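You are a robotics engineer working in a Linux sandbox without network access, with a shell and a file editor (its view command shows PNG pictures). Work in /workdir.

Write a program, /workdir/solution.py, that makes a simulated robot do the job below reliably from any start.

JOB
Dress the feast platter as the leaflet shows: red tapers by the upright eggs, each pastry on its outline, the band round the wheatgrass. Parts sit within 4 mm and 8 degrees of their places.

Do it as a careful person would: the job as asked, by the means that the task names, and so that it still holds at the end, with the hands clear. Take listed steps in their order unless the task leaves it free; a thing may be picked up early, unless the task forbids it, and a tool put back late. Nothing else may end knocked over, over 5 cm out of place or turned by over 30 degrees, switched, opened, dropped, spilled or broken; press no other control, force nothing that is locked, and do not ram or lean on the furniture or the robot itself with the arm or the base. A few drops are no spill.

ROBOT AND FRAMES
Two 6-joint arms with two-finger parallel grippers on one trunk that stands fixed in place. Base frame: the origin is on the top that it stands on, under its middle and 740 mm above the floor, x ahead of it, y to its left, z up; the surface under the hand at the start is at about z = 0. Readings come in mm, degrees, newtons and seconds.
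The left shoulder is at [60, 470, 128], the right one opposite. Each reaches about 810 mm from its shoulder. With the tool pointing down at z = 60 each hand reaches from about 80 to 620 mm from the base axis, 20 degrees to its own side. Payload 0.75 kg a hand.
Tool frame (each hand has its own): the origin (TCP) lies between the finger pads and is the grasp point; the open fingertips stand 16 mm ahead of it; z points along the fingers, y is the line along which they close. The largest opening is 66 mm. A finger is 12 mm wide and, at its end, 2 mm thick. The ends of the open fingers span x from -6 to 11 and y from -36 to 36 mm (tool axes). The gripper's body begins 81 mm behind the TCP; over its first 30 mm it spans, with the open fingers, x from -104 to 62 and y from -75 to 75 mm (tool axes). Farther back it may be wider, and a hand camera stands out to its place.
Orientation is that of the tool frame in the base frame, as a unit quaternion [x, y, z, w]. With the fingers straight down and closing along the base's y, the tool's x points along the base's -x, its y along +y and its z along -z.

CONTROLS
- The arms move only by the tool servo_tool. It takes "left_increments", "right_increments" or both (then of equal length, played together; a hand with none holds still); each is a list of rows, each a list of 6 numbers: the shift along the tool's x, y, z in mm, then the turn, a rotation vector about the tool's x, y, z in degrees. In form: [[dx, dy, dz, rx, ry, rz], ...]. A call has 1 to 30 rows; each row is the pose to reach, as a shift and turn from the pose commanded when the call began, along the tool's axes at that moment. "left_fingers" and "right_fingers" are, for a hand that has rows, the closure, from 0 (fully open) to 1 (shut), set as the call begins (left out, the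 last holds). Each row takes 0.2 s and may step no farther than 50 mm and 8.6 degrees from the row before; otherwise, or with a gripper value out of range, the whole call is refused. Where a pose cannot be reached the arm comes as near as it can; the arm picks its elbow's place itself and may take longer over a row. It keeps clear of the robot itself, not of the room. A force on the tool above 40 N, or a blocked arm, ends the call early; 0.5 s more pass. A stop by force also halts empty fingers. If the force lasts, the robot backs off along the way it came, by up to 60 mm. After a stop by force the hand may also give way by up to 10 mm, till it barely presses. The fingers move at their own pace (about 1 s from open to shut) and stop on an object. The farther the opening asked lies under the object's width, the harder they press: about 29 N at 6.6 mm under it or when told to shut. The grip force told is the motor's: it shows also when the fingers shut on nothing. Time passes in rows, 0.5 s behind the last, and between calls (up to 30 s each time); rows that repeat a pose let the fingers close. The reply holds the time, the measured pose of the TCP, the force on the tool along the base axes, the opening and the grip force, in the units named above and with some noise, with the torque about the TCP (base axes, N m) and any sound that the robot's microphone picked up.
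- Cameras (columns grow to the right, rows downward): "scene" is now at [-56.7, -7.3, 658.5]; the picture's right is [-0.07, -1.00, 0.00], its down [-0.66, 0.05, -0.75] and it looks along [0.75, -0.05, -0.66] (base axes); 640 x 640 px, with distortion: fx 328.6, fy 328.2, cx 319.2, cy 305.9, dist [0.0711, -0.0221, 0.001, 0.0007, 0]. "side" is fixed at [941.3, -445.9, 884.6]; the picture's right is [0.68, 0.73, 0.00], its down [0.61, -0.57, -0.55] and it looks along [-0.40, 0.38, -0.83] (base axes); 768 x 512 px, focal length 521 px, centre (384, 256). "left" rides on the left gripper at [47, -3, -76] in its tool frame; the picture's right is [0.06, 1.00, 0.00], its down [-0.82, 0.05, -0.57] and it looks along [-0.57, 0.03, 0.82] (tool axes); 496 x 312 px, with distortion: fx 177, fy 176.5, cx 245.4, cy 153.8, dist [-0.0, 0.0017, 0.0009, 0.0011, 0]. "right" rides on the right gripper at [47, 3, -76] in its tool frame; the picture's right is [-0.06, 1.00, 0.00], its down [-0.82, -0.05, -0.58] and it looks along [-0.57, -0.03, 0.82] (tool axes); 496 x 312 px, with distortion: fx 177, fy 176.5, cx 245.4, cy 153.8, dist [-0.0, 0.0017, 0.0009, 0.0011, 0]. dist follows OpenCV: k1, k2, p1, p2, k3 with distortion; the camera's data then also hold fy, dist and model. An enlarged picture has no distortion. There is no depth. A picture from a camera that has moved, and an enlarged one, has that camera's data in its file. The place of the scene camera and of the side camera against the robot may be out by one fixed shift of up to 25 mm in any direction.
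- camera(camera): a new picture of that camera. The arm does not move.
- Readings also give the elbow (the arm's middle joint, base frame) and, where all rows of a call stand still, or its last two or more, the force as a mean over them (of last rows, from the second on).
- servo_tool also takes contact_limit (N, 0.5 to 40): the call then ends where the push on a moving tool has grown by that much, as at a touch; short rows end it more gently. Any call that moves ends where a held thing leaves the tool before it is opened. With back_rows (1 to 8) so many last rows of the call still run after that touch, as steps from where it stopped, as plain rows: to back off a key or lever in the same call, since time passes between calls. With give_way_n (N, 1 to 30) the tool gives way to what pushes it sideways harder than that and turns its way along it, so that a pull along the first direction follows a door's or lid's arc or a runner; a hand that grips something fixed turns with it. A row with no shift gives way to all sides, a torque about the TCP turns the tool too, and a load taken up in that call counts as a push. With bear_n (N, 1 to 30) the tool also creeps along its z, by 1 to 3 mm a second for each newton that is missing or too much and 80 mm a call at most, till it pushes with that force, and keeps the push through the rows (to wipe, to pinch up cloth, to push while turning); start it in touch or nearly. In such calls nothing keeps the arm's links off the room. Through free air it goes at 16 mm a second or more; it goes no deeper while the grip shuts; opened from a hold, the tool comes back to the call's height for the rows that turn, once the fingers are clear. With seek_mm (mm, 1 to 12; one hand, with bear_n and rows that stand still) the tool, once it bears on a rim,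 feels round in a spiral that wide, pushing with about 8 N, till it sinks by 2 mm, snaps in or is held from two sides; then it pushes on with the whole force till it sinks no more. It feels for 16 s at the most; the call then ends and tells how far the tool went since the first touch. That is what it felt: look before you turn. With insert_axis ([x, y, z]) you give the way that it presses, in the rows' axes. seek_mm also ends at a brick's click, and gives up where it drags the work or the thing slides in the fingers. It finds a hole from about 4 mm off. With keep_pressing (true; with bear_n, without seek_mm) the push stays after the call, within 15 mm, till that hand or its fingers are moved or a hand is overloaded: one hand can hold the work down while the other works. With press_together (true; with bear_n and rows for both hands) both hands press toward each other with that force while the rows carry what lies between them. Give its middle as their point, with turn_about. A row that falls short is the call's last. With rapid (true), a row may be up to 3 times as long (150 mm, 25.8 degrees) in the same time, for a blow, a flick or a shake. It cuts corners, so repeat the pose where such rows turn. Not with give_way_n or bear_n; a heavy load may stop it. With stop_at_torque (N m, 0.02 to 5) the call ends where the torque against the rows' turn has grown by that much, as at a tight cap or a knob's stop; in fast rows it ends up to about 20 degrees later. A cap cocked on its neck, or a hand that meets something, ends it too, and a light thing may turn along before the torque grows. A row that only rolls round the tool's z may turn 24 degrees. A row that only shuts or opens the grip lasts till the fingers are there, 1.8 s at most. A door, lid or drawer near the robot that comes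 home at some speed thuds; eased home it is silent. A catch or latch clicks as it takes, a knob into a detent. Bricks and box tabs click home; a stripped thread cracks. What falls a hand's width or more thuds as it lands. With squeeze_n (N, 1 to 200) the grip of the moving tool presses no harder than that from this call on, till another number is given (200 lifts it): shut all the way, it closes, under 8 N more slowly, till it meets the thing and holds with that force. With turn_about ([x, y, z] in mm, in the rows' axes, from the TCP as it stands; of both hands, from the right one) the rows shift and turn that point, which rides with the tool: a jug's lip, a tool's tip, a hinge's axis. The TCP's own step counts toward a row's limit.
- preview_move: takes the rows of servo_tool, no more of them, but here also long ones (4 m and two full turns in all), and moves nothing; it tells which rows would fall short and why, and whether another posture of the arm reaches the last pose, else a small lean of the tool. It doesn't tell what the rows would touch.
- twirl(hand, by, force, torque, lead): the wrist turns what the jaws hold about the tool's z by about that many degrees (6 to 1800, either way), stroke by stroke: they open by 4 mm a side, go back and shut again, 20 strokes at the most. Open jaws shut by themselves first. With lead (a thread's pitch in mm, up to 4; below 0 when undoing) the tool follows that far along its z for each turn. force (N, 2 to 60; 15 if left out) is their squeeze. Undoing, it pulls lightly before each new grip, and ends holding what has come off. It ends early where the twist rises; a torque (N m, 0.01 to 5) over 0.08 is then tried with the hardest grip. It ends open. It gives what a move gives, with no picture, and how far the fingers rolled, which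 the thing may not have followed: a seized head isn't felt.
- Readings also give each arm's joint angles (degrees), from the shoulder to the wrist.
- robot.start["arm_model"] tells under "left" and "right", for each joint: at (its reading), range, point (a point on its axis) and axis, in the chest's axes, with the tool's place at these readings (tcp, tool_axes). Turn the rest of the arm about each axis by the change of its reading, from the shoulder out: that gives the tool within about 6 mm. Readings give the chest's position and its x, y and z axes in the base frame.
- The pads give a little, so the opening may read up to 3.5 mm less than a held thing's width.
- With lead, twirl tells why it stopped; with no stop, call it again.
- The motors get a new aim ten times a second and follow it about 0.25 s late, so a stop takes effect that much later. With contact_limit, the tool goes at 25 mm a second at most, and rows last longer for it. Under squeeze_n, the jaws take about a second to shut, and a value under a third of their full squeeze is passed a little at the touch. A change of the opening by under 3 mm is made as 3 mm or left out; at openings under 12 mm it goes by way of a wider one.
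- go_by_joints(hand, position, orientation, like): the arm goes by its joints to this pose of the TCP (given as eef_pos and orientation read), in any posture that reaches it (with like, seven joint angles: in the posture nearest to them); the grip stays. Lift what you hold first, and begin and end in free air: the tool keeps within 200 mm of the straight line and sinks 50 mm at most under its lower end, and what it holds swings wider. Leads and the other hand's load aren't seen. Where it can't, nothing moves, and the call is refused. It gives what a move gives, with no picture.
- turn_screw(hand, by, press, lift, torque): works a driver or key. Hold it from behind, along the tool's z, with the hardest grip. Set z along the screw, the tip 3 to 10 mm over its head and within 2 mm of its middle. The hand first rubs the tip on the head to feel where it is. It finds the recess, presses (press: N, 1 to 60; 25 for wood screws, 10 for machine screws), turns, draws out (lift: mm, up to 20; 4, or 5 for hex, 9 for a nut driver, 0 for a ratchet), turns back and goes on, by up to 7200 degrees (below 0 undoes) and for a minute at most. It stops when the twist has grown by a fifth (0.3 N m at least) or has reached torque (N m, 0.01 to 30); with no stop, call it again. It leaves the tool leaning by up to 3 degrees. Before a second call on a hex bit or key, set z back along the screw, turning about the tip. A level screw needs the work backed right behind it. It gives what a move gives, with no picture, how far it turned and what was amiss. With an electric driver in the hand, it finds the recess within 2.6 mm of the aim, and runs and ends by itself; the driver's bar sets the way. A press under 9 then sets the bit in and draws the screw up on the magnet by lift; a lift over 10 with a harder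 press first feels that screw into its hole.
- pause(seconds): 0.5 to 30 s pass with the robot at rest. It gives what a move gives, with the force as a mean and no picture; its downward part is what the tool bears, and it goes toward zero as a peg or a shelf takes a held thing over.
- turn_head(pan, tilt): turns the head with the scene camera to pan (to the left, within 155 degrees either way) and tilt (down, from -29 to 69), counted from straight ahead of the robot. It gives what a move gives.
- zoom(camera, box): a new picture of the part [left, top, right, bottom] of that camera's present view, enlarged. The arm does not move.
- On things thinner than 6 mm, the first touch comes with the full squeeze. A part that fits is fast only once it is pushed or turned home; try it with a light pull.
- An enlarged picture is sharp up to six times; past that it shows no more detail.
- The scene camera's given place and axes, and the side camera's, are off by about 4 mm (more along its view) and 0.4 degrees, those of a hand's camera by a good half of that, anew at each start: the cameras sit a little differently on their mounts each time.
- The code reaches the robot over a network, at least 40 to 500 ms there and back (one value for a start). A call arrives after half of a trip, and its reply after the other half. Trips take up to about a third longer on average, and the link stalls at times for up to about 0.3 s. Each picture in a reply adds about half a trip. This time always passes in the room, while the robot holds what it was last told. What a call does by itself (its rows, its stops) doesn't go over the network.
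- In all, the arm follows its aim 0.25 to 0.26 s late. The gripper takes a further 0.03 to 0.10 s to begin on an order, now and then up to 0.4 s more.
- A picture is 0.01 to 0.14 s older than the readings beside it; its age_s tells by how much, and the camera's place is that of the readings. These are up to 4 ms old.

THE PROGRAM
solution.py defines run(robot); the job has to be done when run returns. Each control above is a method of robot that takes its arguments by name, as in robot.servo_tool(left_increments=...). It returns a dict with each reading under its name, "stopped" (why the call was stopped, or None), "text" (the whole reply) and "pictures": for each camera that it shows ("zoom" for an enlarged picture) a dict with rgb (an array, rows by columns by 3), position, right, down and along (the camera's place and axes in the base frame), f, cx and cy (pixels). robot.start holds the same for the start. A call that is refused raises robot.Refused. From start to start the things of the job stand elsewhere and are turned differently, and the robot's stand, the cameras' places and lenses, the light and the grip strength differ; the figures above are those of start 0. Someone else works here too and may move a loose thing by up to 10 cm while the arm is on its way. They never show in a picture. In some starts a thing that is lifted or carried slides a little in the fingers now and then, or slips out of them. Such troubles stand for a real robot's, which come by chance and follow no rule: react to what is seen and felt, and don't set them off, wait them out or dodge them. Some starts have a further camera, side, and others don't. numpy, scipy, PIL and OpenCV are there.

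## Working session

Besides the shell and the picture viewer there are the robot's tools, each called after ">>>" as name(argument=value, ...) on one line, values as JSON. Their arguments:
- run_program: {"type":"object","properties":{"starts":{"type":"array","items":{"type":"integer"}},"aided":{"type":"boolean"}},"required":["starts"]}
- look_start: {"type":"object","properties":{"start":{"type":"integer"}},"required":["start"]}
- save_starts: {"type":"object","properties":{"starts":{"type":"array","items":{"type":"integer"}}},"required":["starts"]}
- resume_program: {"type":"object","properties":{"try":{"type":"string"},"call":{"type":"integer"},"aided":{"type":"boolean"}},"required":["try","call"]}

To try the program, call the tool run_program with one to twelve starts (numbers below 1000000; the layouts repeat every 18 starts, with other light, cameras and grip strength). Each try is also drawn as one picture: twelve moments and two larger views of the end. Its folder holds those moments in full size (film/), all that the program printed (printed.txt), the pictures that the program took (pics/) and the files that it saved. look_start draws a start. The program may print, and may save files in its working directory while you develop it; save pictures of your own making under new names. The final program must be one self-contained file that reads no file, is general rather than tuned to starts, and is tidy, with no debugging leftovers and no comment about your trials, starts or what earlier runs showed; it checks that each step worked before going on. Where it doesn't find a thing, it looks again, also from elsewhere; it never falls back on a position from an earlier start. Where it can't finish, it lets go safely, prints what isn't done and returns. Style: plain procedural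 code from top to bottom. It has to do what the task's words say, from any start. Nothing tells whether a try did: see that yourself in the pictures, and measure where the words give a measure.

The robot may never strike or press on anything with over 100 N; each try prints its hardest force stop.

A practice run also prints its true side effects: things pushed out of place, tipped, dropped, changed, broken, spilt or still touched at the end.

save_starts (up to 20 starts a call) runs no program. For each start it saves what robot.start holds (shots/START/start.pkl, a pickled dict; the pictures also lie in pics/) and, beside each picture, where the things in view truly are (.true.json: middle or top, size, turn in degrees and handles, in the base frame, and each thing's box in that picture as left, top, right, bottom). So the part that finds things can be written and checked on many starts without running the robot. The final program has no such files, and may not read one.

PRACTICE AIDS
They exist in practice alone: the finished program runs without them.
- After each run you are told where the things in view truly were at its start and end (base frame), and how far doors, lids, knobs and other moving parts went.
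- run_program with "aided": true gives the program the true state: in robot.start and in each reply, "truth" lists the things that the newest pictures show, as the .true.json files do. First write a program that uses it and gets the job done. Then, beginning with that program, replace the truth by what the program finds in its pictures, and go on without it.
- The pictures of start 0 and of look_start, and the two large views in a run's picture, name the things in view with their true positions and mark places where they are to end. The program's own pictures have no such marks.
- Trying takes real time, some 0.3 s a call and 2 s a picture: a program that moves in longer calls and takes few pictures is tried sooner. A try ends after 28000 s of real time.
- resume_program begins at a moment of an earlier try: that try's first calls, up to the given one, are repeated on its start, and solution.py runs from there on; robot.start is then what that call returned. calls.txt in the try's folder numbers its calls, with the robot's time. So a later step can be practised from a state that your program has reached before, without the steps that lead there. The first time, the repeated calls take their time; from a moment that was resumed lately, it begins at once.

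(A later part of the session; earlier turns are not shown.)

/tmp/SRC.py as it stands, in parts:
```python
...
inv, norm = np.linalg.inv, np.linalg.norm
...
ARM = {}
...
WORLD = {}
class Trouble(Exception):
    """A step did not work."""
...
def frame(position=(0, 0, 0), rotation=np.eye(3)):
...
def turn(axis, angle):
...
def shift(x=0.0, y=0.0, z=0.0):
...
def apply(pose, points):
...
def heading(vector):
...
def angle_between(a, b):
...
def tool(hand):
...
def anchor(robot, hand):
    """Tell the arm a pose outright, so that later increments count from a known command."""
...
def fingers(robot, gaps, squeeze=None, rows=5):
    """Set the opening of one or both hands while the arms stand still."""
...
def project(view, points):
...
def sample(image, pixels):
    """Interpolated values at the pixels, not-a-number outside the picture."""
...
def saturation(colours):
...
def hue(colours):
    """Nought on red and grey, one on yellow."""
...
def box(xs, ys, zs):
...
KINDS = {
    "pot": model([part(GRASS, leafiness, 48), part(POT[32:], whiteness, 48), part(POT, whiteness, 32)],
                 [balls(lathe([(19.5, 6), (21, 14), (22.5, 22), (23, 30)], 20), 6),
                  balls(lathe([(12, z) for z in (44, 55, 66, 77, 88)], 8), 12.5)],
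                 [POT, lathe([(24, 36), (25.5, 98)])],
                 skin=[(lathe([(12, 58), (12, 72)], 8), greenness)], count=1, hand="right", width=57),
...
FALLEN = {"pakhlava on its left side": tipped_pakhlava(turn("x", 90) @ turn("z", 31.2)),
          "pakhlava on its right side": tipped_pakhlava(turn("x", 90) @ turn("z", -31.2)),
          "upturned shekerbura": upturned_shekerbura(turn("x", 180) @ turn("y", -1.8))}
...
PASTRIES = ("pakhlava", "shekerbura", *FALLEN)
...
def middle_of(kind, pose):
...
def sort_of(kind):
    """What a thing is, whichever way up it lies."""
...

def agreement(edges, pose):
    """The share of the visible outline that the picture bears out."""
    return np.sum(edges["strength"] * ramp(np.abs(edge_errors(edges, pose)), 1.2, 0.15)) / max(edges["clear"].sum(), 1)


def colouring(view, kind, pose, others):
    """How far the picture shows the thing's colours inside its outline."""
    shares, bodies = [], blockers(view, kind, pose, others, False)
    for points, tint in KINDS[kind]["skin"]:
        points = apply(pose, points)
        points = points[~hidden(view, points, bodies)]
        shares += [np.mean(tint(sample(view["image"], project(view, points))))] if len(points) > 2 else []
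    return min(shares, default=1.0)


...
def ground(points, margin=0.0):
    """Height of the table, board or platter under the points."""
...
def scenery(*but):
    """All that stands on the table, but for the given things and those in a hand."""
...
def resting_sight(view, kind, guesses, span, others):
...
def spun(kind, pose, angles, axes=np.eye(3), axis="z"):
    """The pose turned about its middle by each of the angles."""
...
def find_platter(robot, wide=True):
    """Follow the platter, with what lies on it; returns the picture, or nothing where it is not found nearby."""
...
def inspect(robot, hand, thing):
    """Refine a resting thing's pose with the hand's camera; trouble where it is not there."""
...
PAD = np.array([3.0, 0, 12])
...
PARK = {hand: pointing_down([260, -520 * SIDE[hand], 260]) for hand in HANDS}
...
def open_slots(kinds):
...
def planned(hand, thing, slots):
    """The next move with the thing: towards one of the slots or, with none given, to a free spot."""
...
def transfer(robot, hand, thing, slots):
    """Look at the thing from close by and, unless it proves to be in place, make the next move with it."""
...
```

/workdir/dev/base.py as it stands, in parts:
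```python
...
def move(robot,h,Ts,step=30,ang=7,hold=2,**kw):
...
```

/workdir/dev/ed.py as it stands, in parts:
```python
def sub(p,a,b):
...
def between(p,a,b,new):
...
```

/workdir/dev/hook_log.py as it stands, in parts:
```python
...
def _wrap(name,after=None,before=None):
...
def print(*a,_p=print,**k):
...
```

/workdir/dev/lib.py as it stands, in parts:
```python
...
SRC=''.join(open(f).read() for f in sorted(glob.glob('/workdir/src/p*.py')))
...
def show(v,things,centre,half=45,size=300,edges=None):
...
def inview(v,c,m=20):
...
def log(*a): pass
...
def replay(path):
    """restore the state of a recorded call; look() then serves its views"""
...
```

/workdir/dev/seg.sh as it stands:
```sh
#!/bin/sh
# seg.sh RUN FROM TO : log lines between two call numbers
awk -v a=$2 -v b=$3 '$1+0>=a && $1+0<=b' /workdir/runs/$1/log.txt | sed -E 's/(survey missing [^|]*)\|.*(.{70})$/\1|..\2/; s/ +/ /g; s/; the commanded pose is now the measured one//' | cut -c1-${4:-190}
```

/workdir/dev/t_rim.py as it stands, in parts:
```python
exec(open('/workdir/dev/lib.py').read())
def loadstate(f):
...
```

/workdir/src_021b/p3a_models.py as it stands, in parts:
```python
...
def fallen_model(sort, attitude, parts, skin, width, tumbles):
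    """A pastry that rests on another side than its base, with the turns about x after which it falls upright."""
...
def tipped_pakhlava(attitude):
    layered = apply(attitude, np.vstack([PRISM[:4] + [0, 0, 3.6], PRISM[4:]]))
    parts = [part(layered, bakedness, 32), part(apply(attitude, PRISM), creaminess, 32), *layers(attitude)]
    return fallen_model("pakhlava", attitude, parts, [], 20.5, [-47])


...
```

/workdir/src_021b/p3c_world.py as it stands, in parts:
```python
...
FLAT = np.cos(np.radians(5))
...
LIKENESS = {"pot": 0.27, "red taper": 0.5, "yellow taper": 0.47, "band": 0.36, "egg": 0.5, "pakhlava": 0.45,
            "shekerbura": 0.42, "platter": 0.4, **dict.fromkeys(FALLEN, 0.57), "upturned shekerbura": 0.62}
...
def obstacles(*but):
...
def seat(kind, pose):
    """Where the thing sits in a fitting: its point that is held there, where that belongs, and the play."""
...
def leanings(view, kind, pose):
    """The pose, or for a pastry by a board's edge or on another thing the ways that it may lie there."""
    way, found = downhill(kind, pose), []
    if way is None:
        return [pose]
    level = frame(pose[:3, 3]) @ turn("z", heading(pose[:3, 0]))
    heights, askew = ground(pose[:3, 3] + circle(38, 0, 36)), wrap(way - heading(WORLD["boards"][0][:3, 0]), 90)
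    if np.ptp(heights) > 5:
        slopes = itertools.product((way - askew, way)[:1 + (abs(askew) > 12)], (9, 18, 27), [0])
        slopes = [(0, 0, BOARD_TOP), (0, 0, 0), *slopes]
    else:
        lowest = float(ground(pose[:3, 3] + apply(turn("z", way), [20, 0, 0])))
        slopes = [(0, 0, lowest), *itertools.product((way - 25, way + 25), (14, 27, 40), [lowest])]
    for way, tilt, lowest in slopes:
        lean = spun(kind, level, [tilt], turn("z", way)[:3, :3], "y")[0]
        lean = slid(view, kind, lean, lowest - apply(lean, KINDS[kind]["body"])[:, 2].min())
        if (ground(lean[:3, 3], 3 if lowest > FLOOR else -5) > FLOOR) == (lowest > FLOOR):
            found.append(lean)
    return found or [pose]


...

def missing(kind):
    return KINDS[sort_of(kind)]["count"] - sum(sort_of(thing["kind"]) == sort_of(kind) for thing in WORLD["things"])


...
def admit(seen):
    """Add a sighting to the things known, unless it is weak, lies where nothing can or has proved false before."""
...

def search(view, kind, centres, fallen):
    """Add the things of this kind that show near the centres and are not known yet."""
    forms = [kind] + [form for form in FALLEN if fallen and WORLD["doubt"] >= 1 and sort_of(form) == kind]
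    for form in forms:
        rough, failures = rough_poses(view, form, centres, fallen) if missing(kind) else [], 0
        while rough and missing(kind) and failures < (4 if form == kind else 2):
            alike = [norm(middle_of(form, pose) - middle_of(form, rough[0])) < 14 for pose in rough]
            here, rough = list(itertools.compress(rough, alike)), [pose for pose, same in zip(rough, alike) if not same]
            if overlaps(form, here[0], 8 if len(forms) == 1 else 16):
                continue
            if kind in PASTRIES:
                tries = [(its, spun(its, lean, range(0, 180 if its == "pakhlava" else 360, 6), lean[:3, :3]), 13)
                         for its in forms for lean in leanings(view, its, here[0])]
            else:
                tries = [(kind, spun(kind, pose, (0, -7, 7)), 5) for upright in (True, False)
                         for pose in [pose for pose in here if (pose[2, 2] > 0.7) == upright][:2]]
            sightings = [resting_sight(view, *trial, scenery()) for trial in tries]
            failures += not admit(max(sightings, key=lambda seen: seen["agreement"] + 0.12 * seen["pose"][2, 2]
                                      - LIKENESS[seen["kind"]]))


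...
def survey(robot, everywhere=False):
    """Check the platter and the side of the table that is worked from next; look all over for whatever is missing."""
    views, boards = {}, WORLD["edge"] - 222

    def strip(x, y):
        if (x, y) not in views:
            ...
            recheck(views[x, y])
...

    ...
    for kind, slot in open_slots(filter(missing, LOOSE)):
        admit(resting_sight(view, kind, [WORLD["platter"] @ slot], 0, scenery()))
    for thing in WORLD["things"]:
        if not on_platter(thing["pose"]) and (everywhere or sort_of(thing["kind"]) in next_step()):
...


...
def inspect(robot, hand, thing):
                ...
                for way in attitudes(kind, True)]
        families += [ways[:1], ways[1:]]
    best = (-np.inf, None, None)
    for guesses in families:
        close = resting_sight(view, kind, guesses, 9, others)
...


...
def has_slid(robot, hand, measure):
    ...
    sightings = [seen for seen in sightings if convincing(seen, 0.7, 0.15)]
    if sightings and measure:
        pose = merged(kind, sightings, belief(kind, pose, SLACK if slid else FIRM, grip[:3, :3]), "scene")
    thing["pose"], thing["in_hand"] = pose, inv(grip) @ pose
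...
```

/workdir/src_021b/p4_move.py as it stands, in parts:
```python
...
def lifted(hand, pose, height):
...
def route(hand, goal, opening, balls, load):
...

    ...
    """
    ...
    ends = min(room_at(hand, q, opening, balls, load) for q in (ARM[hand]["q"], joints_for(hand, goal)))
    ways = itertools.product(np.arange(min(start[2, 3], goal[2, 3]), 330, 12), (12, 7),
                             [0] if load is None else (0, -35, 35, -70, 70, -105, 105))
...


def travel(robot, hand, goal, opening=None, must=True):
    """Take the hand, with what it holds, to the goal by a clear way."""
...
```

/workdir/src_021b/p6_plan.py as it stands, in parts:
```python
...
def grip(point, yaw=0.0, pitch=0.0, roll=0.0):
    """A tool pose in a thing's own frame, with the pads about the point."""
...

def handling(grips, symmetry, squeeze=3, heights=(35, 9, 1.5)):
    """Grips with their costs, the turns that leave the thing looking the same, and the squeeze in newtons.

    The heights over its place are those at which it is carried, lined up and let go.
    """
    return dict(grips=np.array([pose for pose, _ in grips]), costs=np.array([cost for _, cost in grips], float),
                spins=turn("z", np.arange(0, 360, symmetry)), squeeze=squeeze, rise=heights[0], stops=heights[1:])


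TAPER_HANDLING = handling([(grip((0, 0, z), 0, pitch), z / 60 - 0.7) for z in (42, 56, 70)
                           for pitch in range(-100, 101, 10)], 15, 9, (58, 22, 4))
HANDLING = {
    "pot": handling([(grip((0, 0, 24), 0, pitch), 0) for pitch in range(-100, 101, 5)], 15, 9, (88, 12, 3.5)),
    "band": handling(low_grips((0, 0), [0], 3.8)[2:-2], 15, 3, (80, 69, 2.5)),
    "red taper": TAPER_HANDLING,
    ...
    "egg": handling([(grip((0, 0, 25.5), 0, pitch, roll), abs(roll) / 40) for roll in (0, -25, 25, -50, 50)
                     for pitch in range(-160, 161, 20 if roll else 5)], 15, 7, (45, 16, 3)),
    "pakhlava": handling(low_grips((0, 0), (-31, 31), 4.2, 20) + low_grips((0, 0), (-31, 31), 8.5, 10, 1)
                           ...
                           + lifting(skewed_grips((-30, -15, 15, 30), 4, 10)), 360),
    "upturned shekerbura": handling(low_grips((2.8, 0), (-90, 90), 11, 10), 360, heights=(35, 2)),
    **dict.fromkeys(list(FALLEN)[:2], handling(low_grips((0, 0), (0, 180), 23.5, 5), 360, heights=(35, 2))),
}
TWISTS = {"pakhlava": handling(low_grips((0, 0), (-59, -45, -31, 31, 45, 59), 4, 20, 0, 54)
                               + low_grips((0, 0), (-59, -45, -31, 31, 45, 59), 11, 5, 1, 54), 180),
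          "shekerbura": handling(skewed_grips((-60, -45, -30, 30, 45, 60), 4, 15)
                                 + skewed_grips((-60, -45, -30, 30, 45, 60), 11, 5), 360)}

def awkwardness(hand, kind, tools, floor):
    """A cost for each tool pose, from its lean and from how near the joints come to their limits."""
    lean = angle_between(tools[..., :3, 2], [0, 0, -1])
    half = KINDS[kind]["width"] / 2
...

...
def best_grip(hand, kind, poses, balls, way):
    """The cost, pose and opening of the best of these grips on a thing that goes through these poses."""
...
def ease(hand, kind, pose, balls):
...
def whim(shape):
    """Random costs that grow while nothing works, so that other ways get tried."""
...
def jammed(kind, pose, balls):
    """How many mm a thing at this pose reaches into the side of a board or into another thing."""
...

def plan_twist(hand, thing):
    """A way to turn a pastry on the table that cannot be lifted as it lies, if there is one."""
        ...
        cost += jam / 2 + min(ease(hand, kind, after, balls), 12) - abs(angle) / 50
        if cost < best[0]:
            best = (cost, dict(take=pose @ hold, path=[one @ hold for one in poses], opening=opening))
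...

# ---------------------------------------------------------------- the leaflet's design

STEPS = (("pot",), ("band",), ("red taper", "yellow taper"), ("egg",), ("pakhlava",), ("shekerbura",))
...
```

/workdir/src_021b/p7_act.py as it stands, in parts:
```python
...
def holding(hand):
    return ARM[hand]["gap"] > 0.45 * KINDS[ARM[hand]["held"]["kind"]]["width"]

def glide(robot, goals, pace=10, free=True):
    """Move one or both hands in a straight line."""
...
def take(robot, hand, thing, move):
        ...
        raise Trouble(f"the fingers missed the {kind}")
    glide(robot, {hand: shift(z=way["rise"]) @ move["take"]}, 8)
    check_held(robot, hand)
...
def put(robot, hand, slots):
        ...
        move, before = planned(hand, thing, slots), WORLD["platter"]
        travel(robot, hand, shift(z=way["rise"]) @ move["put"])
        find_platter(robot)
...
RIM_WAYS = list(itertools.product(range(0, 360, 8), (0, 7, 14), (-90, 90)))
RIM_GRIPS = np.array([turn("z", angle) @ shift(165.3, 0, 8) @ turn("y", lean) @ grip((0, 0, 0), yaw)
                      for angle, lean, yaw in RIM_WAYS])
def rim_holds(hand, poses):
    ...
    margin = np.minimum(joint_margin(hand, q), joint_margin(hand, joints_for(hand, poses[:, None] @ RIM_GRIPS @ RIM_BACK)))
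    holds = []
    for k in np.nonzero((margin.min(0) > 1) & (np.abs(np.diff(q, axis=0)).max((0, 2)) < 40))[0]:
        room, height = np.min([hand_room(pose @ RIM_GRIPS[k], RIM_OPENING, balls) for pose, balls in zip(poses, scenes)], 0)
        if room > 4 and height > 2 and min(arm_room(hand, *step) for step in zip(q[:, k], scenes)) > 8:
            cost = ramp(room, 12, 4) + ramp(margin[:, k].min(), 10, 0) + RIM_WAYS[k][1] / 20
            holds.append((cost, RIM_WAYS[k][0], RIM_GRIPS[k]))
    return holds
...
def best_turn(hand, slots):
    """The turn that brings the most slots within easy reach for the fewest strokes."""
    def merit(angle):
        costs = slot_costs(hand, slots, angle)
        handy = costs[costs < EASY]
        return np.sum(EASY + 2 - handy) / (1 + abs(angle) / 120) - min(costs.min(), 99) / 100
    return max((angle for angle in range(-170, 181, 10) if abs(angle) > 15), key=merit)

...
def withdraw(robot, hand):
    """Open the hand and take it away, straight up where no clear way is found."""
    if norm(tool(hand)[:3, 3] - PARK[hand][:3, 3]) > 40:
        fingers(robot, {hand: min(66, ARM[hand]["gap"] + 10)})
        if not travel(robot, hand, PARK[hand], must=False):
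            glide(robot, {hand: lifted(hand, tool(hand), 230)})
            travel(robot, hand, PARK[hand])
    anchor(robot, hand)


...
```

View /tmp/a.png

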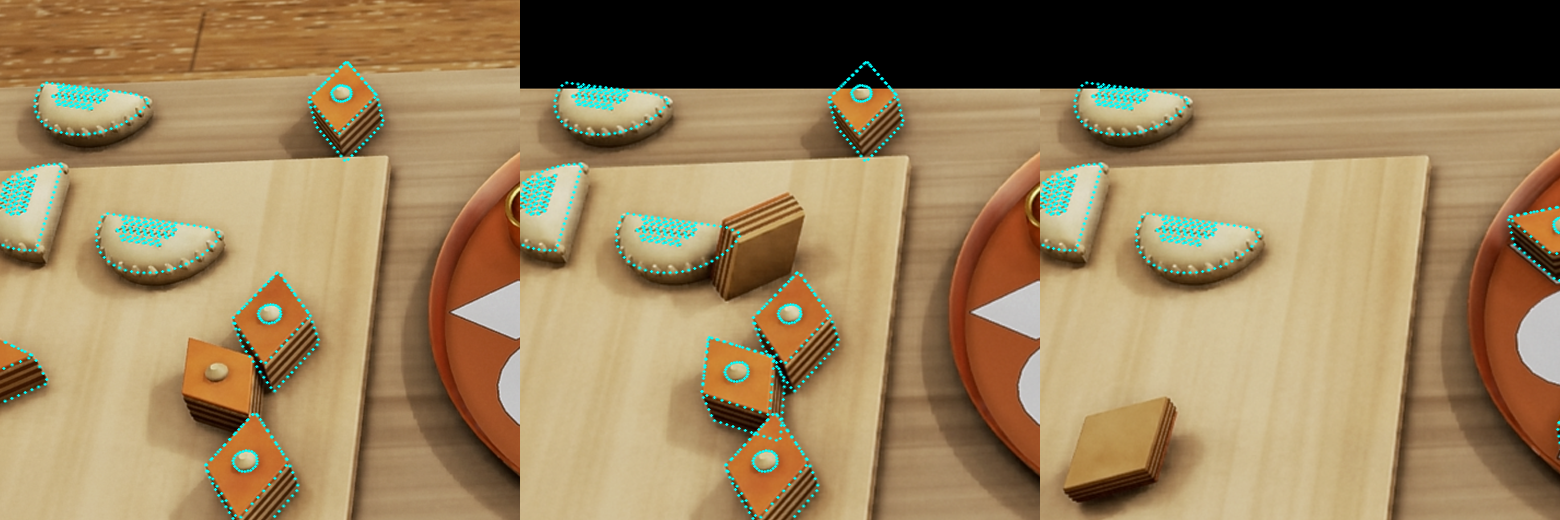

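```bash
cd /workdir && sh dev/seg.sh 021_start14 297 333 200 | head -24; grep -l "on its" runs/*/log.txt; grep -c "plan upturned" runs/*/log.txt | grep -v ":0"; cat > /tmp/b.py <<'E'
exec(open('/workdir/dev/lib.py').read())
def first(run,n,what='survey'):
    fs=sorted(glob.glob('runs/%s/rec*_%s.pkl'%(run,what))); return [x for x in fs if int(x.split('rec')[1][:4])>=n][0]
r=replay(first('021_start14',297,'inspect')); h,t=r['args']; v=r['views'][0]; inspect(None,h,t)
c=middle_of(t['kind'],t['pose']); ims=[]
for kind,P in ((t['kind'],t['pose']),([k for k in FALLEN if k!=t['kind']][0],t['pose']@turn('z',180))):
    row=[]
    for vv in (v,t['view']):
        s=resting_sight(vv,kind,[P],9,scenery(t)); print(kind,s['agreement'],s['visible']); row.append(show(vv,[s],c,45,380))
    ims.append(np.hstack(row))
cv2.imwrite('/tmp/a.png',np.hstack(ims))
E
python3 /tmp/b.py
```

```text
 297/131 592s survey missing {} | pak 0.4/0 pak 1.4/2 pak 0.6/2 pak 0.4/0 pak 1.0/2
 297/131 592s ADVANCE ('pakhlava',) doubt 0.0
 297/131 592s plan pakhlava on its left side [561.4 243.2 10.1] ('lean 7 42 open 50.5 50.5 final 1', [[0.6, 1.5], [0.3, 0.3]])
 299/132 599s inspect change [ 3.2 0.3 0.3 0.3 -0.3 0.4] 
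 299/132 599s plan pakhlava on its left side [563.4 240.6 10.3] ('lean 8 42 open 50.5 50.5 final 1', [[0.3, 1.5], [0.3, 0.3]])
 301/132 603s settle [0.7 0.2 1.5] n 0 F [-0.1 -0.3 2.8]
 303/132 606s settle [0.5 0.4 0.4] n 1 F [-0.1 0.4 1.3]
 304/132 610s fingers {'left': (0.0, 21.7, 4.1)}
 307/134 612s held l0.69/1.0 s0.52/0.6 l0.59/0.9 l0.59/0.9 s0.46/0.6 gap 21.7 moved [ 0.1 -0.2 0.4] [-0.4 0. 0.2] 
 307/134 612s plan pakhlava on its left side [563.5 240.6 46.3] ('lean 7 43 open None 50.5 final 1', [[0.0, 1.8], [0.0, 0.0]])
 307/134 612s route 10 rows top 82
 311/137 616s held l0.64/1.0 s0.49/0.4 l0.50/0.9 l0.51/0.9 s0.50/0.4 gap 21.7 moved [-0.4 0.1 1. ] [-1.2 0.2 0.6] 
 312/137 620s settle [-0.3 0.3 0.3] n 0 F [1. 0.1 3.2]
 313/138 620s held l0.66/1.0 l0.55/0.9 l0.55/0.9 gap 21.3 moved [-0. 0. 0.] [-0. 0. 0.] 
 313/138 620s lower 2 True [-0.3 0.3 0.3] 0.2 deg
 314/138 622s fingers {'left': (50.5, 50.4, 0.0)}
 333/154 630s survey missing {'pakhlava': 1} | pak 1.2/2 pak 1.4/2 pak 0.6/2 pak 0.4/0 pak 1.0/2
 333/154 630s ADVANCE ('pakhlava',) doubt 0.3
 333/154 630s PRINT Trouble: the pakhlava was not found
runs/021_start14/log.txt
runs/021_start10/log.txt:3
runs/021_start17/log.txt:1
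pakhlava on its left side 0.6586429145401713 0.9864864864864865
pakhlava on its left side 0.6426272034173557 0.9864864864864865
pakhlava on its right side 0.6485075742232087 0.9594594594594594
pakhlava on its right side 0.6234574266333951 0.9662162162162162
```

View /tmp/a.png

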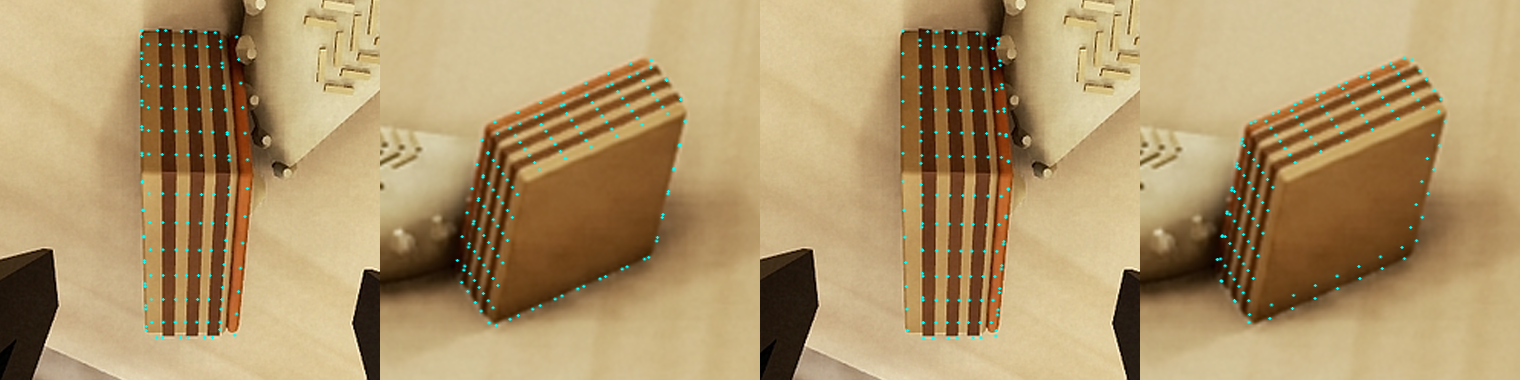

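```bash
cd /workdir && cat dev/ed.py; cat > /tmp/e.py <<'E'
exec(open('/workdir/dev/ed.py').read())
E
cat > /tmp/b.py <<'E'
exec(open('/workdir/dev/lib.py').read())
def first(run,n,what='survey'):
    fs=sorted(glob.glob('runs/%s/rec*_%s.pkl'%(run,what))); return [x for x in fs if int(x.split('rec')[1][:4])>=n][0]
r=replay(first('021_start14',297,'inspect')); h,t=r['args']; v=r['views'][0]; inspect(None,h,t)
kind,P='pakhlava on its right side',t['pose']@turn('z',180)
A=turn("x", 90) @ turn("z", -31.2); body=apply(A,KINDS['pakhlava']['body']); origin = np.r_[(body.min(0) + body.max(0))[:2] / 2, body[:, 2].min()]
print(origin, body-origin)
for vv in (v,t['view']):
    s=resting_sight(vv,kind,[P],9,scenery(t))
    top=(body-origin)[:,2].max(); xs=(body-origin)[(body-origin)[:,2]>top-1][:,0]
    for y in np.arange(12,-13,-1.):
        c=sample(vv['image'],project(vv,apply(s['pose'],box(np.linspace(xs.min()+5,xs.max()-5,6),[y],[top])))).mean(0)
        print(y,c,'%.2f %.2f'%(hue(c),saturation(c)))
r=replay(first('021_start14',310)); c=[430,300,20]
vs=[v for v in r['views'] if inview(v,c,40)]
for t in r['truth']: print(t['name'],t['centre'],t.get('tilt'))
cv2.imwrite('/tmp/a.png',np.hstack([show(v,[],c,70,400) for v in vs[-2:]]))
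E
python3 /tmp/b.py | head -70; ls runs/021_start14/pics | wc -l
```

```text
def sub(p,a,b):
    p='/workdir/'+p; s=open(p).read(); assert s.count(a)==1,(p,s.count(a),a); open(p,'w').write(s.replace(a,b))
def between(p,a,b,new):
    p='/workdir/'+p; s=open(p).read(); i=s.index(a); j=s.index(b,i) if b else len(s); open(p,'w').write(s[:i]+new+s[j:])
[  0.  -10.2 -17.1] [[ 28.2  10.2   0. ]
 [ 10.4  10.3  34.2]
 [-28.2  10.3  34.2]
 [-10.4  10.2   0. ]
 [ 28.2 -10.2   0. ]
 [ 10.4 -10.2  34.2]
 [-28.2 -10.2  34.2]
 [-10.4 -10.2   0. ]]
12.0 [189.7 161.8 121.6] 0.59 0.34
11.0 [195.9 165.2 122.4] 0.58 0.35
10.0 [195.6 156.9  98.5] 0.60 0.47
9.0 [192.3 155.1  95.4] 0.62 0.47
8.0 [190.3 152.3  93.5] 0.61 0.48
7.0 [194.8 155.2 105.1] 0.56 0.43
6.0 [111.9  65.5  36.3] 0.39 0.61
5.0 [109.   62.9  33.7] 0.39 0.62
4.0 [140.   96.7  53.2] 0.50 0.57
3.0 [188.2 149.6  90.3] 0.61 0.49
2.0 [188.9 149.5  90.6] 0.60 0.49
1.0 [105.5  59.   21.9] 0.44 0.71
0.0 [115.   67.2  36.7] 0.39 0.62
-1.0 [108.3  61.5  26.7] 0.43 0.68
-2.0 [195.  155.9  99.3] 0.59 0.46
-3.0 [191.6 153.7  94.8] 0.61 0.48
-4.0 [92.2 48.4 14.3] 0.44 0.75
-5.0 [104.7  59.2  33.3] 0.36 0.61
-6.0 [97.1 52.5 20.7] 0.42 0.70
-7.0 [196.9 159.  102.6] 0.60 0.45
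-8.0 [99.9 46.   9.3] 0.40 0.81
-9.0 [188.  103.   51.3] 0.38 0.68
-10.0 [190.5 102.4  45.4] 0.39 0.72
-11.0 [205.8 160.  112. ] 0.51 0.43
-12.0 [204.6 179.1 130.5] 0.66 0.34
12.0 [138.2  93.   39.3] 0.54 0.66
11.0 [171.  131.1  73.8] 0.59 0.53
10.0 [200.1 165.9 105. ] 0.64 0.45
9.0 [198.  166.  100.9] 0.67 0.46
8.0 [201.1 168.2 105.3] 0.66 0.45
7.0 [185.  146.7  93. ] 0.58 0.47
6.0 [129.5  82.3  36. ] 0.50 0.66
5.0 [122.   72.6  28.8] 0.47 0.70
4.0 [157.7 114.8  64.3] 0.54 0.55
3.0 [200.  164.4 106.2] 0.62 0.44
2.0 [199.5 163.6 106. ] 0.62 0.44
1.0 [150.9 106.3  55.7] 0.53 0.58
0.0 [125.9  75.6  31.6] 0.47 0.68
-1.0 [135.5  87.8  39.9] 0.50 0.65
-2.0 [190.7 152.7  99.1] 0.58 0.45
-3.0 [201.4 166.3 112.6] 0.61 0.42
-4.0 [144.2 102.3  54.4] 0.53 0.58
-5.0 [113.4  66.6  25.6] 0.47 0.70
-6.0 [132.8  87.2  44.3] 0.48 0.61
-7.0 [187.5 140.2  92.4] 0.50 0.48
-8.0 [169.6 105.9  48.4] 0.47 0.67
-9.0 [176.7 105.3  47.2] 0.45 0.69
-10.0 [191.5 134.2  80.9] 0.48 0.54
-11.0 [218.  184.3 139.4] 0.57 0.34
-12.0 [212.5 191.2 148.1] 0.67 0.29
copper feast platter [522.0, -40.0, 13.0] 0
wheatgrass pot [678.0, -274.0, 49.0] 0
red band [515.0, -264.0, 19.0] 0
red taper [385.0, -435.0, 55.0] 0
red taper [385.0, -285.0, 55.0] 0
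red taper [438.0, -360.0, 55.0] 0
yellow taper [385.0, -360.0, 55.0] 0
yellow taper [438.0, -435.0, 55.0] 0
yellow taper [438.0, -285.0, 55.0] 0
feast egg [600.0, -438.0, 39.0] 0
feast egg [600.0, -360.0, 39.0] 0
feast egg [600.0, -282.0, 39.0] 0
922
```

```bash
cd /workdir && cat >> dev/lib.py <<'E'
def first(run,n,what='survey'):
    fs=sorted(glob.glob('/workdir/runs/%s/rec*_%s.pkl'%(run,what))); return [x for x in fs if int(x.split('rec')[1][:4])>=n][0]
E
cat > /tmp/b.py <<'E'
exec(open('/workdir/dev/lib.py').read())
ims=[]
for n in (574,700,860):
    r=replay(first('021_start11',n)); v=r['views'][0]; find_platter(None)
    for kind,slot in open_slots(['egg']):
        P=WORLD['platter']@slot
        G=[pose for yaw in range(0,360,30) for pose in spun(kind,P,range(20,180,20),turn('z',yaw)[:3,:3],'y')]
        for g in ([p for p in G if p[2,2]>0],[p for p in G if p[2,2]<0],G):
            t0=time.time(); s=resting_sight(v,kind,g,3,scenery()); print({k:round(float(s[k]),2) for k in('agreement','visible','colouring')},s['pose'][:3,3],s['pose'][:3,2]*100,time.time()-t0)
        ims.append(show(v,[s],middle_of(kind,s['pose']),60,400,s['edges']))
cv2.imwrite('/tmp/a.png',np.hstack(ims))
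E
python3 /tmp/b.py
```

```text
{'agreement': 0.4, 'visible': 0.48, 'colouring': 1.0} [435.7   9.   27.9] [-71.1  68.4  16.3] 0.09232711791992188
{'agreement': 0.4, 'visible': 0.41, 'colouring': 1.0} [414.5   9.6  50.8] [ 13.8  64.9 -74.8] 0.09412622451782227
{'agreement': 0.4, 'visible': 0.48, 'colouring': 1.0} [435.7   9.   27.9] [-71.1  68.4  16.3] 0.13440704345703125
{'agreement': 0.45, 'visible': 0.48, 'colouring': 1.0} [436.1   9.4  28. ] [-72.6  66.8  16.2] 0.0797731876373291
{'agreement': 0.59, 'visible': 0.39, 'colouring': 1.0} [418.8   9.5  50.7] [ -3.6  66.1 -75. ] 0.08499717712402344
{'agreement': 0.45, 'visible': 0.48, 'colouring': 1.0} [436.1   9.4  28. ] [-72.6  66.8  16.2] 0.12334752082824707
{'agreement': 0.18, 'visible': 0.45, 'colouring': 1.0} [476.7 -79.6   9. ] [  8.4 -35.5  93.1] 0.09205484390258789
{'agreement': 0.2, 'visible': 0.44, 'colouring': 1.0} [482.8 -95.7  55.5] [-16.8  29.7 -94. ] 0.08055973052978516
{'agreement': 0.14, 'visible': 0.44, 'colouring': 1.0} [479.1 -96.7  55.5] [ -2.  34. -94.] 0.12819743156433105
```

```bash
cd /workdir && cat > /tmp/e.py <<'E'
exec(open('/workdir/dev/ed.py').read())
# tipped pakhlava: tell top from base
sub('src/p3a_models.py','''    return fallen_model("pakhlava", attitude, parts, [], 20.5, [-47])''','''    skin = [(box(range(-8, 9, 4), [-height], [17.1]), tint) for height, tint in ((1.7, doughiness), (19.3, bakedness))]
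    return fallen_model("pakhlava", attitude, parts, skin, 20.5, [-47])''')
sub('src/p3c_world.py','''            failures += not admit(max(sightings, key=lambda seen: seen["agreement"] + 0.12 * seen["pose"][2, 2]
                                      - LIKENESS[seen["kind"]]))''','''            failures += not admit(max(sightings, key=merit))''')
sub('src/p3c_world.py','''def search(view, kind, centres, fallen):''','''def merit(seen):
    """Ranks rival sightings of one thing."""
    return seen["agreement"] - LIKENESS[seen["kind"]] + 0.12 * seen["pose"][2, 2] + 0.2 * (seen["colouring"] > 0.5)


def search(view, kind, centres, fallen):''')
sub('src/p7_act.py','''    def merit(angle):
        costs''','''    def gain(angle):
        costs''')
sub('src/p7_act.py','key=merit)','key=gain)')
# eggs askew in a seat
sub('src/p3c_world.py','''def missing(kind):''','''def askew(pose, tilt):
    """The ways that an egg may lie in a cup or ring at this tilt."""
    upright = frame(middle_of("egg", pose) - KINDS["egg"]["middle"])
    return [spun("egg", upright, [tilt], turn("z", yaw)[:3, :3], "y")[0] for yaw in range(0, 360, 30)]


def missing(kind):''')
sub('src/p3c_world.py','''        admit(resting_sight(view, kind, [WORLD["platter"] @ slot], 0, scenery()))
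''','''        seen = resting_sight(view, kind, [WORLD["platter"] @ slot], 0, scenery())
        if not admit(seen) and kind == "egg" and seen["colouring"] > 0.9 and seen["visible"] > 0.2:
            admit(dict(seen, agreement=1, visible=1, pose=askew(WORLD["platter"] @ slot, 12)[0]))
''')
sub('src/p3c_world.py','''        families += [ways[:1], ways[1:]]
''','''        families += [ways[:1], ways[1:]]
        families += [askew(pose, tilt) for tilt in range(25, 180, 25) if seat(kind, pose) and pose[2, 2] < FLAT]
''')
sub('src/p3c_world.py','''slopes = itertools.product((way - askew, way)[:1 + (abs(askew) > 12)], (9, 18, 27), [0])''','''slopes = itertools.product((way - skew, way)[:1 + (abs(skew) > 12)], (9, 18, 27), [0])''')
sub('src/p3c_world.py','''heights, askew = ground''','''heights, skew = ground''')
sub('src/p3c_world.py','''    if sightings and measure:
''','''    if sightings and (measure or slid):
''')
# carry heights, hold test, withdrawal
sub('src/p6_plan.py','''def handling(grips, symmetry, squeeze=3, heights=(35, 9, 1.5)):
    """Grips with their costs, the turns that leave the thing looking the same, and the squeeze in newtons.

    The heights over its place are those at which it is carried, lined up and let go.
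    """
    return dict(grips=np.array([pose for pose, _ in grips]), costs=np.array([cost for _, cost in grips], float),
                spins=turn("z", np.arange(0, 360, symmetry)), squeeze=squeeze, rise=heights[0], stops=heights[1:])
''','''def handling(grips, symmetry, squeeze=3, rise=35, heights=(23, 9, 1.5)):
    """Grips with their costs, the turns that leave the thing looking the same, and the squeeze in newtons.

    The empty hand comes and goes at the rise over the grip. The heights over its place are those at which
    the thing is carried, lined up and let go; they are low, so that a slip does little harm.
    """
    return dict(grips=np.array([pose for pose, _ in grips]), costs=np.array([cost for _, cost in grips], float),
                spins=turn("z", np.arange(0, 360, symmetry)), squeeze=squeeze, rise=rise, carry=heights[0],
                stops=heights[1:])
''')
sub('src/p6_plan.py','15, 9, (58, 22, 4))','15, 9, 58, (58, 22, 4))')
sub('src/p6_plan.py','15, 9, (88, 12, 3.5))','15, 9, 88, (28, 12, 3.5))')
sub('src/p6_plan.py','15, 3, (80, 69, 2.5))','15, 3, 80, (80, 69, 2.5))')
sub('src/p6_plan.py','15, 7, (45, 16, 3))','15, 7, 45, (27, 16, 3))')
sub('src/p6_plan.py','11, 10), 360, heights=(35, 2))','11, 10), 360, heights=(23, 2))')
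sub('src/p6_plan.py','23.5, 5), 360, heights=(35, 2))','23.5, 5), 360, heights=(23, 2))')
sub('src/p7_act.py','''glide(robot, {hand: shift(z=way["rise"]) @ move["take"]}, 8)''','''glide(robot, {hand: shift(z=way["carry"]) @ move["take"]}, 8)''')
sub('src/p7_act.py','''travel(robot, hand, shift(z=way["rise"]) @ move["put"])''','''travel(robot, hand, shift(z=way["carry"]) @ move["put"])''')
sub('src/p7_act.py','''ARM[hand]["gap"] > 0.45 * KINDS[ARM[hand]["held"]["kind"]]["width"]''','''ARM[hand]["gap"] > KINDS[ARM[hand]["held"]["kind"]]["width"] - 8''')
sub('src/p7_act.py','''    """Open the hand and take it away, straight up where no clear way is found."""
    if norm(tool(hand)[:3, 3] - PARK[hand][:3, 3]) > 40:
        fingers(robot, {hand: min(66, ARM[hand]["gap"] + 10)})
        if not travel(robot, hand, PARK[hand], must=False):
            glide(robot, {hand: lifted(hand, tool(hand), 230)})
            travel(robot, hand, PARK[hand])
    anchor(robot, hand)
''','''    """Open the hand, take it straight up from whatever may lie under it, and park it."""
    if norm(tool(hand)[:3, 3] - PARK[hand][:3, 3]) > 40:
        fingers(robot, {hand: min(66, ARM[hand]["gap"] + 10)})
        for height in (140, 230):
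            glide(robot, {hand: lifted(hand, tool(hand), height)})
            if travel(robot, hand, PARK[hand], must=height > 140):
                break
    anchor(robot, hand)
''')
sub('src/p4_move.py','''min(start[2, 3], goal[2, 3]), 330, 12)''','''min(start[2, 3], goal[2, 3]), 330, 12 if load is None else 8)''')
sub('src/p7_act.py','''    holds = []
''','''    holds, whims = [], whim(len(RIM_GRIPS)) / 2
''')
sub('src/p7_act.py','''+ RIM_WAYS[k][1] / 20
''','''+ RIM_WAYS[k][1] / 20 + whims[k]
''')
E
python3 /tmp/e.py; python3 - <<'E'
import glob,re,collections
G=collections.defaultdict(list)
for f in sorted(glob.glob('/workdir/runs/0[12]*/log.txt')):
    L=open(f).read().split('\n'); kind=None
    for l in L:
        m=re.search(r'plan (\w+ ?\w*) \[',l)
        if m: kind=m.group(1)
        m=re.search(r'held .* gap ([\d.]+)',l)
        if m: G[kind].append(float(m.group(1)))
import numpy as np
for k,v in G.items(): print(k,len(v),np.sort(v)[[0,1,2,5,10,-1]])
E
cat > /tmp/b.py <<'E'
exec(open('/workdir/dev/lib.py').read())
r=replay(first('021_start14',132)); WORLD['doubt']=1; survey(None,True); print([(t['kind'],t['pose'][:3,3],heading(t['pose'][:3,0]),t['agreement'],t['colouring']) for t in WORLD['things'] if t['kind'] in FALLEN])
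r=replay(first('021_start11',574)); survey(None,True); print([(t['kind'],t['pose'][:3,3],t['pose'][:3,2],t['agreement'],t['colouring']) for t in WORLD['things'] if t['kind']=='egg'])
r=replay(first('021_start10',349,'inspect')); h,t=r['args']; inspect(None,h,t)
kind,pose,balls=t['kind'],t['pose'],obstacles(t); way=TWISTS[kind]
for angle, ahead in itertools.product((-50, 50, -30, 30), (-15, 0, 8)):
    poses = [shift(ahead * share) @ spun(kind, pose, [angle * share])[0] for share in (0, 0.5, 1)]
    jam = max(jammed(kind, one, balls) for one in poses) - jammed(kind, pose, balls)
    cost, hold, opening = best_grip(h, kind, poses, balls, way)
    print(angle,ahead,jam,cost,[best_grip(h,kind,[p],balls,way)[0] for p in poses])
E
python3 /tmp/b.py
```

```text
pot 206 [45.6 45.6 45.9 46.2 55.4 56.4]
band 247 [53.  53.  53.  53.7 53.8 56.8]
yellow taper 563 [10.7 10.7 10.7 10.7 10.8 11.6]
red taper 661 [10.8 10.8 10.8 10.8 10.9 11.6]
egg 608 [38.4 38.4 38.4 38.7 39.  42.2]
pakhlava 1463 [21.3 21.7 21.7 23.8 32.9 52.2]
shekerbura 951 [17.2 17.6 18.  21.2 24.8 59.2]
[('pakhlava on its right side', array([564.4, 238.2,  10. ]), np.float64(122.71011460076369), np.float64(0.5431827470165908), np.float32(1.0))]
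[('egg', array([609. , 116.8,   6.8]), array([ 0., -0.,  1.]), np.float64(0.6816193913195105), np.float32(0.98685026)), ('egg', array([591.4, -94.3,   7.1]), array([0., 0., 1.]), np.float64(0.6672078149655366), np.float32(0.9981083)), ('egg', array([412.3,  26.5,   7.6]), array([0.2, 0. , 1. ]), 1, np.float32(1.0))]
-50 -15 0 inf [inf, inf, np.float64(11.918772551979291)]
-50 0 0 inf [inf, inf, inf]
-50 8 0 inf [inf, inf, inf]
50 -15 20 inf [inf, np.float64(5.700331588308202), inf]
50 0 20 inf [inf, np.float64(5.866588608772288), np.float64(5.348239528554388)]
50 8 12 inf [inf, np.float64(5.921067256528603), np.float64(5.421400687540767)]
-30 -15 0 inf [inf, inf, inf]
-30 0 0 inf [inf, inf, inf]
-30 8 0 inf [inf, inf, inf]
30 -15 20 inf [inf, np.float64(6.0325227706054), np.float64(5.486359665633583)]
30 0 10 inf [inf, np.float64(6.117633192688191), np.float64(5.688619758575187)]
30 8 2 inf [inf, np.float64(6.3094427774411885), np.float64(5.84202587672904)]
```

```bash
cd /workdir && cat > /tmp/e.py <<'E'
exec(open('/workdir/dev/ed.py').read())
between('src/p6_plan.py','def plan_twist','# ---------------------------------------------------------------- the leaflet','''def plan_twist(hand, thing):
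    """A way to turn and drag a pastry that cannot be lifted as it lies, if there is one."""
    kind, pose, balls = thing["kind"], thing["pose"], obstacles(thing)
    if kind not in TWISTS:
        return None
    level = frame(middle_of(kind, pose)) @ turn("z", heading(pose[:3, 0])) @ frame(-KINDS[kind]["middle"])
    way = dict(TWISTS[kind], grips=inv(pose) @ level @ TWISTS[kind]["grips"],
               costs=TWISTS[kind]["costs"] + whim(len(TWISTS[kind]["costs"])))
    best = (np.inf, None)
    for angle, (ahead, lift) in itertools.product((-50, 50, -30, 30), ((-45, 12), (-15, 0), (0, 0), (8, 0))):
        poses = [shift(ahead * share, 0, lift * (share > 0)) @ spun(kind, pose, [angle * share])[0]
                 for share in (0, 0.5, 1)]
        jam = max(jammed(kind, one, balls) for one in poses) - jammed(kind, pose, balls)
        if jam > 10 or (ahead > 0 and poses[-1][0, 3] > WORLD["edge"] - 30):
            continue
        cost, hold, opening = best_grip(hand, kind, poses, balls, way)
        after = shift(*poses[-1][:2, 3], float(ground(poses[-1][:3, 3]))) @ turn("z", heading(poses[-1][:3, 0]))
        cost += jam / 2 + min(ease(hand, kind, after, balls), 12) - abs(angle) / 50
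        if cost < best[0]:
            best = (cost, dict(take=pose @ hold, path=[one @ hold for one in poses], opening=opening))
    return best[1]


''')
E
python3 /tmp/e.py; cat > /tmp/b.py <<'E'
exec(open('/workdir/dev/lib.py').read())
src=SRC[SRC.index('def plan_twist'):SRC.index("# ---------------------------------------------------------------- the leaflet's design")]
exec(src.replace("        if cost < best[0]:","        cost<99 and print(angle,ahead,'jam',round(jam,1),'cost %.1f'%cost,'ease %.1f'%ease(hand,kind,after,balls),'axis %.0f lean %.0f roll %.0f'%(heading((pose@hold)[:3,1]),angle_between((pose@hold)[:3,2],[0,0,-1]),57*(pose@hold)[2,1]),apply(hold,PAD),opening,apply(inv(WORLD['boards'][0]),after[:3,3]))\n        if cost < best[0]:"))
for run,n in (('021_start10',329),('021_start28',556),('021_start10',349)):
    r=replay(first(run,n,'inspect')); h,t=r['args']; inspect(None,h,t); WORLD['doubt']=0; print(run,n,t['pose'][:3,3],heading(t['pose'][:3,0]))
    t0=time.time(); plan_twist(h,t); print(time.time()-t0)
E
python3 /tmp/b.py
```

```text
021_start10 329 [696.8 209.    6.7] 158.60321436455982
-50 -45 jam 0 cost 9.9 ease 1.3 axis 114 lean 45 roll -5 [-2.2 -3.7 16. ] 66 [116.9 -70.7  10. ]
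-50 8 jam 5 cost 13.9 ease 2.8 axis 114 lean 45 roll -5 [-2.2 -3.7 16. ] 66 [169.8 -73.5   0. ]
50 -45 jam 0 cost 9.5 ease 0.9 axis 24 lean 45 roll 5 [ 0.4  4.4 22.2] 66 [116.6 -72.7  10. ]
50 0 jam 0 cost 13.6 ease 5.1 axis 24 lean 45 roll 5 [ 0.4  4.4 22.2] 66 [161.6 -75.1   0. ]
50 8 jam 0 cost 14.7 ease 6.2 axis 24 lean 45 roll 5 [ 0.4  4.4 22.2] 66 [169.6 -75.5   0. ]
-30 -45 jam 0 cost 11.2 ease 2.1 axis 114 lean 45 roll -5 [-2.2 -3.7 16. ] 66 [116.5 -71.   10. ]
-30 0 jam 7 cost 24.6 ease inf axis 114 lean 45 roll -5 [-2.2 -3.7 16. ] 66 [161.5 -73.4   0. ]
-30 8 jam 0 cost 21.1 ease inf axis 114 lean 45 roll -5 [-2.2 -3.7 16. ] 66 [169.5 -73.8   0. ]
30 -45 jam 0 cost 10.1 ease 1.4 axis 24 lean 45 roll 5 [ 0.4  4.4 22.2] 66 [116.4 -72.3  10. ]
30 -15 jam 3 cost 18.0 ease 7.8 axis 24 lean 45 roll 5 [ 0.4  4.4 22.2] 66 [146.4 -73.9   0. ]
30 0 jam 0 cost 17.9 ease 9.2 axis 24 lean 45 roll 5 [ 0.4  4.4 22.2] 66 [161.3 -74.7   0. ]
30 8 jam 0 cost 20.6 ease inf axis -156 lean 45 roll -5 [ 0.4  4.4 22.2] 66 [169.3 -75.1   0. ]
2.4333572387695312
021_start28 556 [681.2 209.1   5. ] 161.07056104005716
-50 -45 jam 0 cost 11.3 ease 1.5 axis 116 lean 45 roll -5 [-2.1 -3.8 16. ] 66 [118.4 -70.6  10. ]
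50 -45 jam 0 cost 9.5 ease 0.9 axis 26 lean 45 roll 5 [ 0.6  4.1 22.3] 66 [117.9 -72.7  10. ]
50 0 jam 0 cost 13.2 ease 4.7 axis 26 lean 45 roll 5 [ 0.6  4.1 22.3] 66 [162.8 -75.    0. ]
-30 -45 jam 0 cost 12.5 ease 2.6 axis 116 lean 50 roll -5 [ 0.6 -3.7 22.5] 66 [118.  -70.9  10. ]
-30 0 jam 6 cost 24.8 ease inf axis 116 lean 50 roll -5 [-2.1 -3.8 16.1] 66 [162.9 -73.2   0. ]
30 -45 jam 0 cost 10.1 ease 1.4 axis 26 lean 50 roll -0 [-0.3  4.1 20.1] 66 [117.7 -72.3  10. ]
30 -15 jam 7 cost 19.7 ease 7.5 axis 26 lean 50 roll -0 [-0.3  4.1 20.1] 66 [147.6 -73.8   0. ]
30 0 jam 0 cost 17.2 ease 8.6 axis 26 lean 50 roll -0 [-0.3  4.1 20.1] 66 [162.6 -74.6   0. ]
30 8 jam 0 cost 20.7 ease inf axis 26 lean 50 roll -0 [-0.3  4.1 20.1] 66 [170.6 -75.    0. ]
1.980525016784668
021_start10 349 [678.6 184.9  10.7] -174.62946270315956
-50 -45 jam 0 cost 11.0 ease 2.9 axis 50 lean 40 roll 5 [-0.8  3.7 17. ] 66 [102.5 -90.5  10. ]
-50 -15 jam 0 cost 17.7 ease 6.1 axis 65 lean 40 roll 5 [-0.5  6.4 25.9] 66 [132.5 -91.7  10. ]
-50 0 jam 0 cost 24.8 ease inf axis 65 lean 50 roll 5 [-0.4  6.4 26.1] 66 [147.5 -92.4   0. ]
-50 8 jam 0 cost 26.7 ease inf axis 65 lean 50 roll 5 [-4.6  6.6 20.5] 66 [155.5 -92.7   0. ]
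50 -45 jam 0 cost 5.7 ease 0.8 axis 35 lean 35 roll 5 [ 6.1  1.4 20.1] 66 [102.3 -96.7  10. ]
-30 -45 jam 0 cost 9.8 ease 4.7 axis -145 lean 35 roll -5 [ 1.9  1.6 14.5] 66 [101.6 -91.6  10. ]
-30 -15 jam 0 cost 18.9 ease inf axis -145 lean 41 roll -10 [ 3.3  1.5 16.4] 66 [131.6 -92.8  10. ]
-30 0 jam 0 cost 20.8 ease inf axis 50 lean 50 roll 0 [ 2.1  3.6 20.9] 66 [146.6 -93.4   0. ]
-30 8 jam 0 cost 21.4 ease inf axis 50 lean 50 roll 5 [ 3.6  3.5 22.8] 66 [154.5 -93.7   0. ]
30 -45 jam 0 cost 6.0 ease 0.9 axis 35 lean 40 roll 0 [ 4.9  1.5 18.4] 66 [101.4 -95.6  10. ]
30 0 jam 10 cost 13.4 ease 3.3 axis 35 lean 40 roll 0 [ 4.9  1.5 18.4] 66 [146.4 -97.5   0. ]
30 8 jam 2 cost 9.8 ease 3.7 axis 35 lean 40 roll 0 [ 4.9  1.5 18.4] 66 [154.4 -97.8   0. ]
1.9792168140411377
```

```bash
cd /workdir && cat > /tmp/e.py <<'E'
exec(open('/workdir/dev/ed.py').read())
sub('src/p6_plan.py','''in itertools.product((-50, 50, -30, 30), ((-45, 12), (-15, 0), (0, 0), (8, 0))):''','in TWIST_WAYS:')
sub('src/p6_plan.py','''

def awkwardness''','''TWIST_WAYS = list(itertools.product((-50, 50, -30, 30), ((-45, 12), (-15, 0), (0, 0), (8, 0))))


def awkwardness''')
E
python3 /tmp/e.py; cat > dev/hook_far.py <<'E'

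_F=dict(n=0,ways=None)
_take_stock=take_stock
def take_stock(robot):
    _take_stock(robot); WORLD['abandoned']=list(STEPS[:5])
    k=int(abs(robot.start['pictures']['scene']['position'][0])*100+abs(robot.start['pictures']['side' if 'side' in robot.start['pictures'] else 'left']['rgb'].sum())%97)%4
    _F['ways']=[[(50,(-45,12))],[(-50,(-45,12))],[(50,(-45,12)),(30,(-45,12))],[(50,(0,0)),(-50,(8,0))]][k]; log('VARIANT',k)
_plan_twist=plan_twist
def plan_twist(hand,thing):
    global TWIST_WAYS
    keep=TWIST_WAYS
    if _F['n']==0: TWIST_WAYS=_F['ways']
    r=_plan_twist(hand,thing); TWIST_WAYS=keep
    return r or _plan_twist(hand,thing)
_wrap('twist',lambda *a:_F.update(n=_F['n']+1))
def advance(robot,kinds):
    moons=[t for t in WORLD['things'] if sort_of(t['kind'])=='shekerbura']
    log('ADVANCE',[(t['pose'][:3,3],round(heading(t['pose'][:3,0])),round(angle_between(t['pose'][:3,2],[0,0,1]))) for t in moons])
    far=[t for t in moons if t['pose'][1,3]<260 and t['pose'][0,3]>590]
    if not far: raise Trouble('not found')
    t=far[0]; n=_F['n']; transfer(robot,'left',t,[])
    if _F['n']==n: log('PRINT DONE twists',n); WORLD['abandoned']=list(STEPS)
E
./build.sh hook_log hook_far && python3 -c "import solution"; python3 - <<'E'
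import pickle
E
cat > /tmp/b.py <<'E'
exec(open('/workdir/dev/lib.py').read())
r=replay(first('021_start10',62)); print([(t['kind'],t['pose'][:3,3]) for t in WORLD['things'] if t['kind'] in PASTRIES])
t=[t for t in WORLD['things'] if t['kind']=='shekerbura' and t['pose'][0,3]>660 and t['pose'][1,3]<260][0]
m=planned('left',t,[]); print(m.keys(), (m['path'][-1]-m['path'][0])[:3,3])
E
python3 /tmp/b.py
```

```text
2345 solution.py
[('pakhlava', array([526. , 349.5,  10.2])), ('pakhlava', array([433.2, 269.5,  10.2])), ('pakhlava', array([529.9, 274.6,  10.3])), ('pakhlava', array([429.2, 344.3,  10.2])), ('pakhlava', array([534. , 199.7,  10.2])), ('pakhlava', array([423.2, 198.1,  10. ])), ('shekerbura', array([603.3, 284.2,  10.1])), ('shekerbura', array([626. , 355.1,  10.1])), ('shekerbura', array([690.5, 207.6,  11.4]))]
dict_keys(['take', 'path', 'opening']) [-45.9   2.7  12. ]
```

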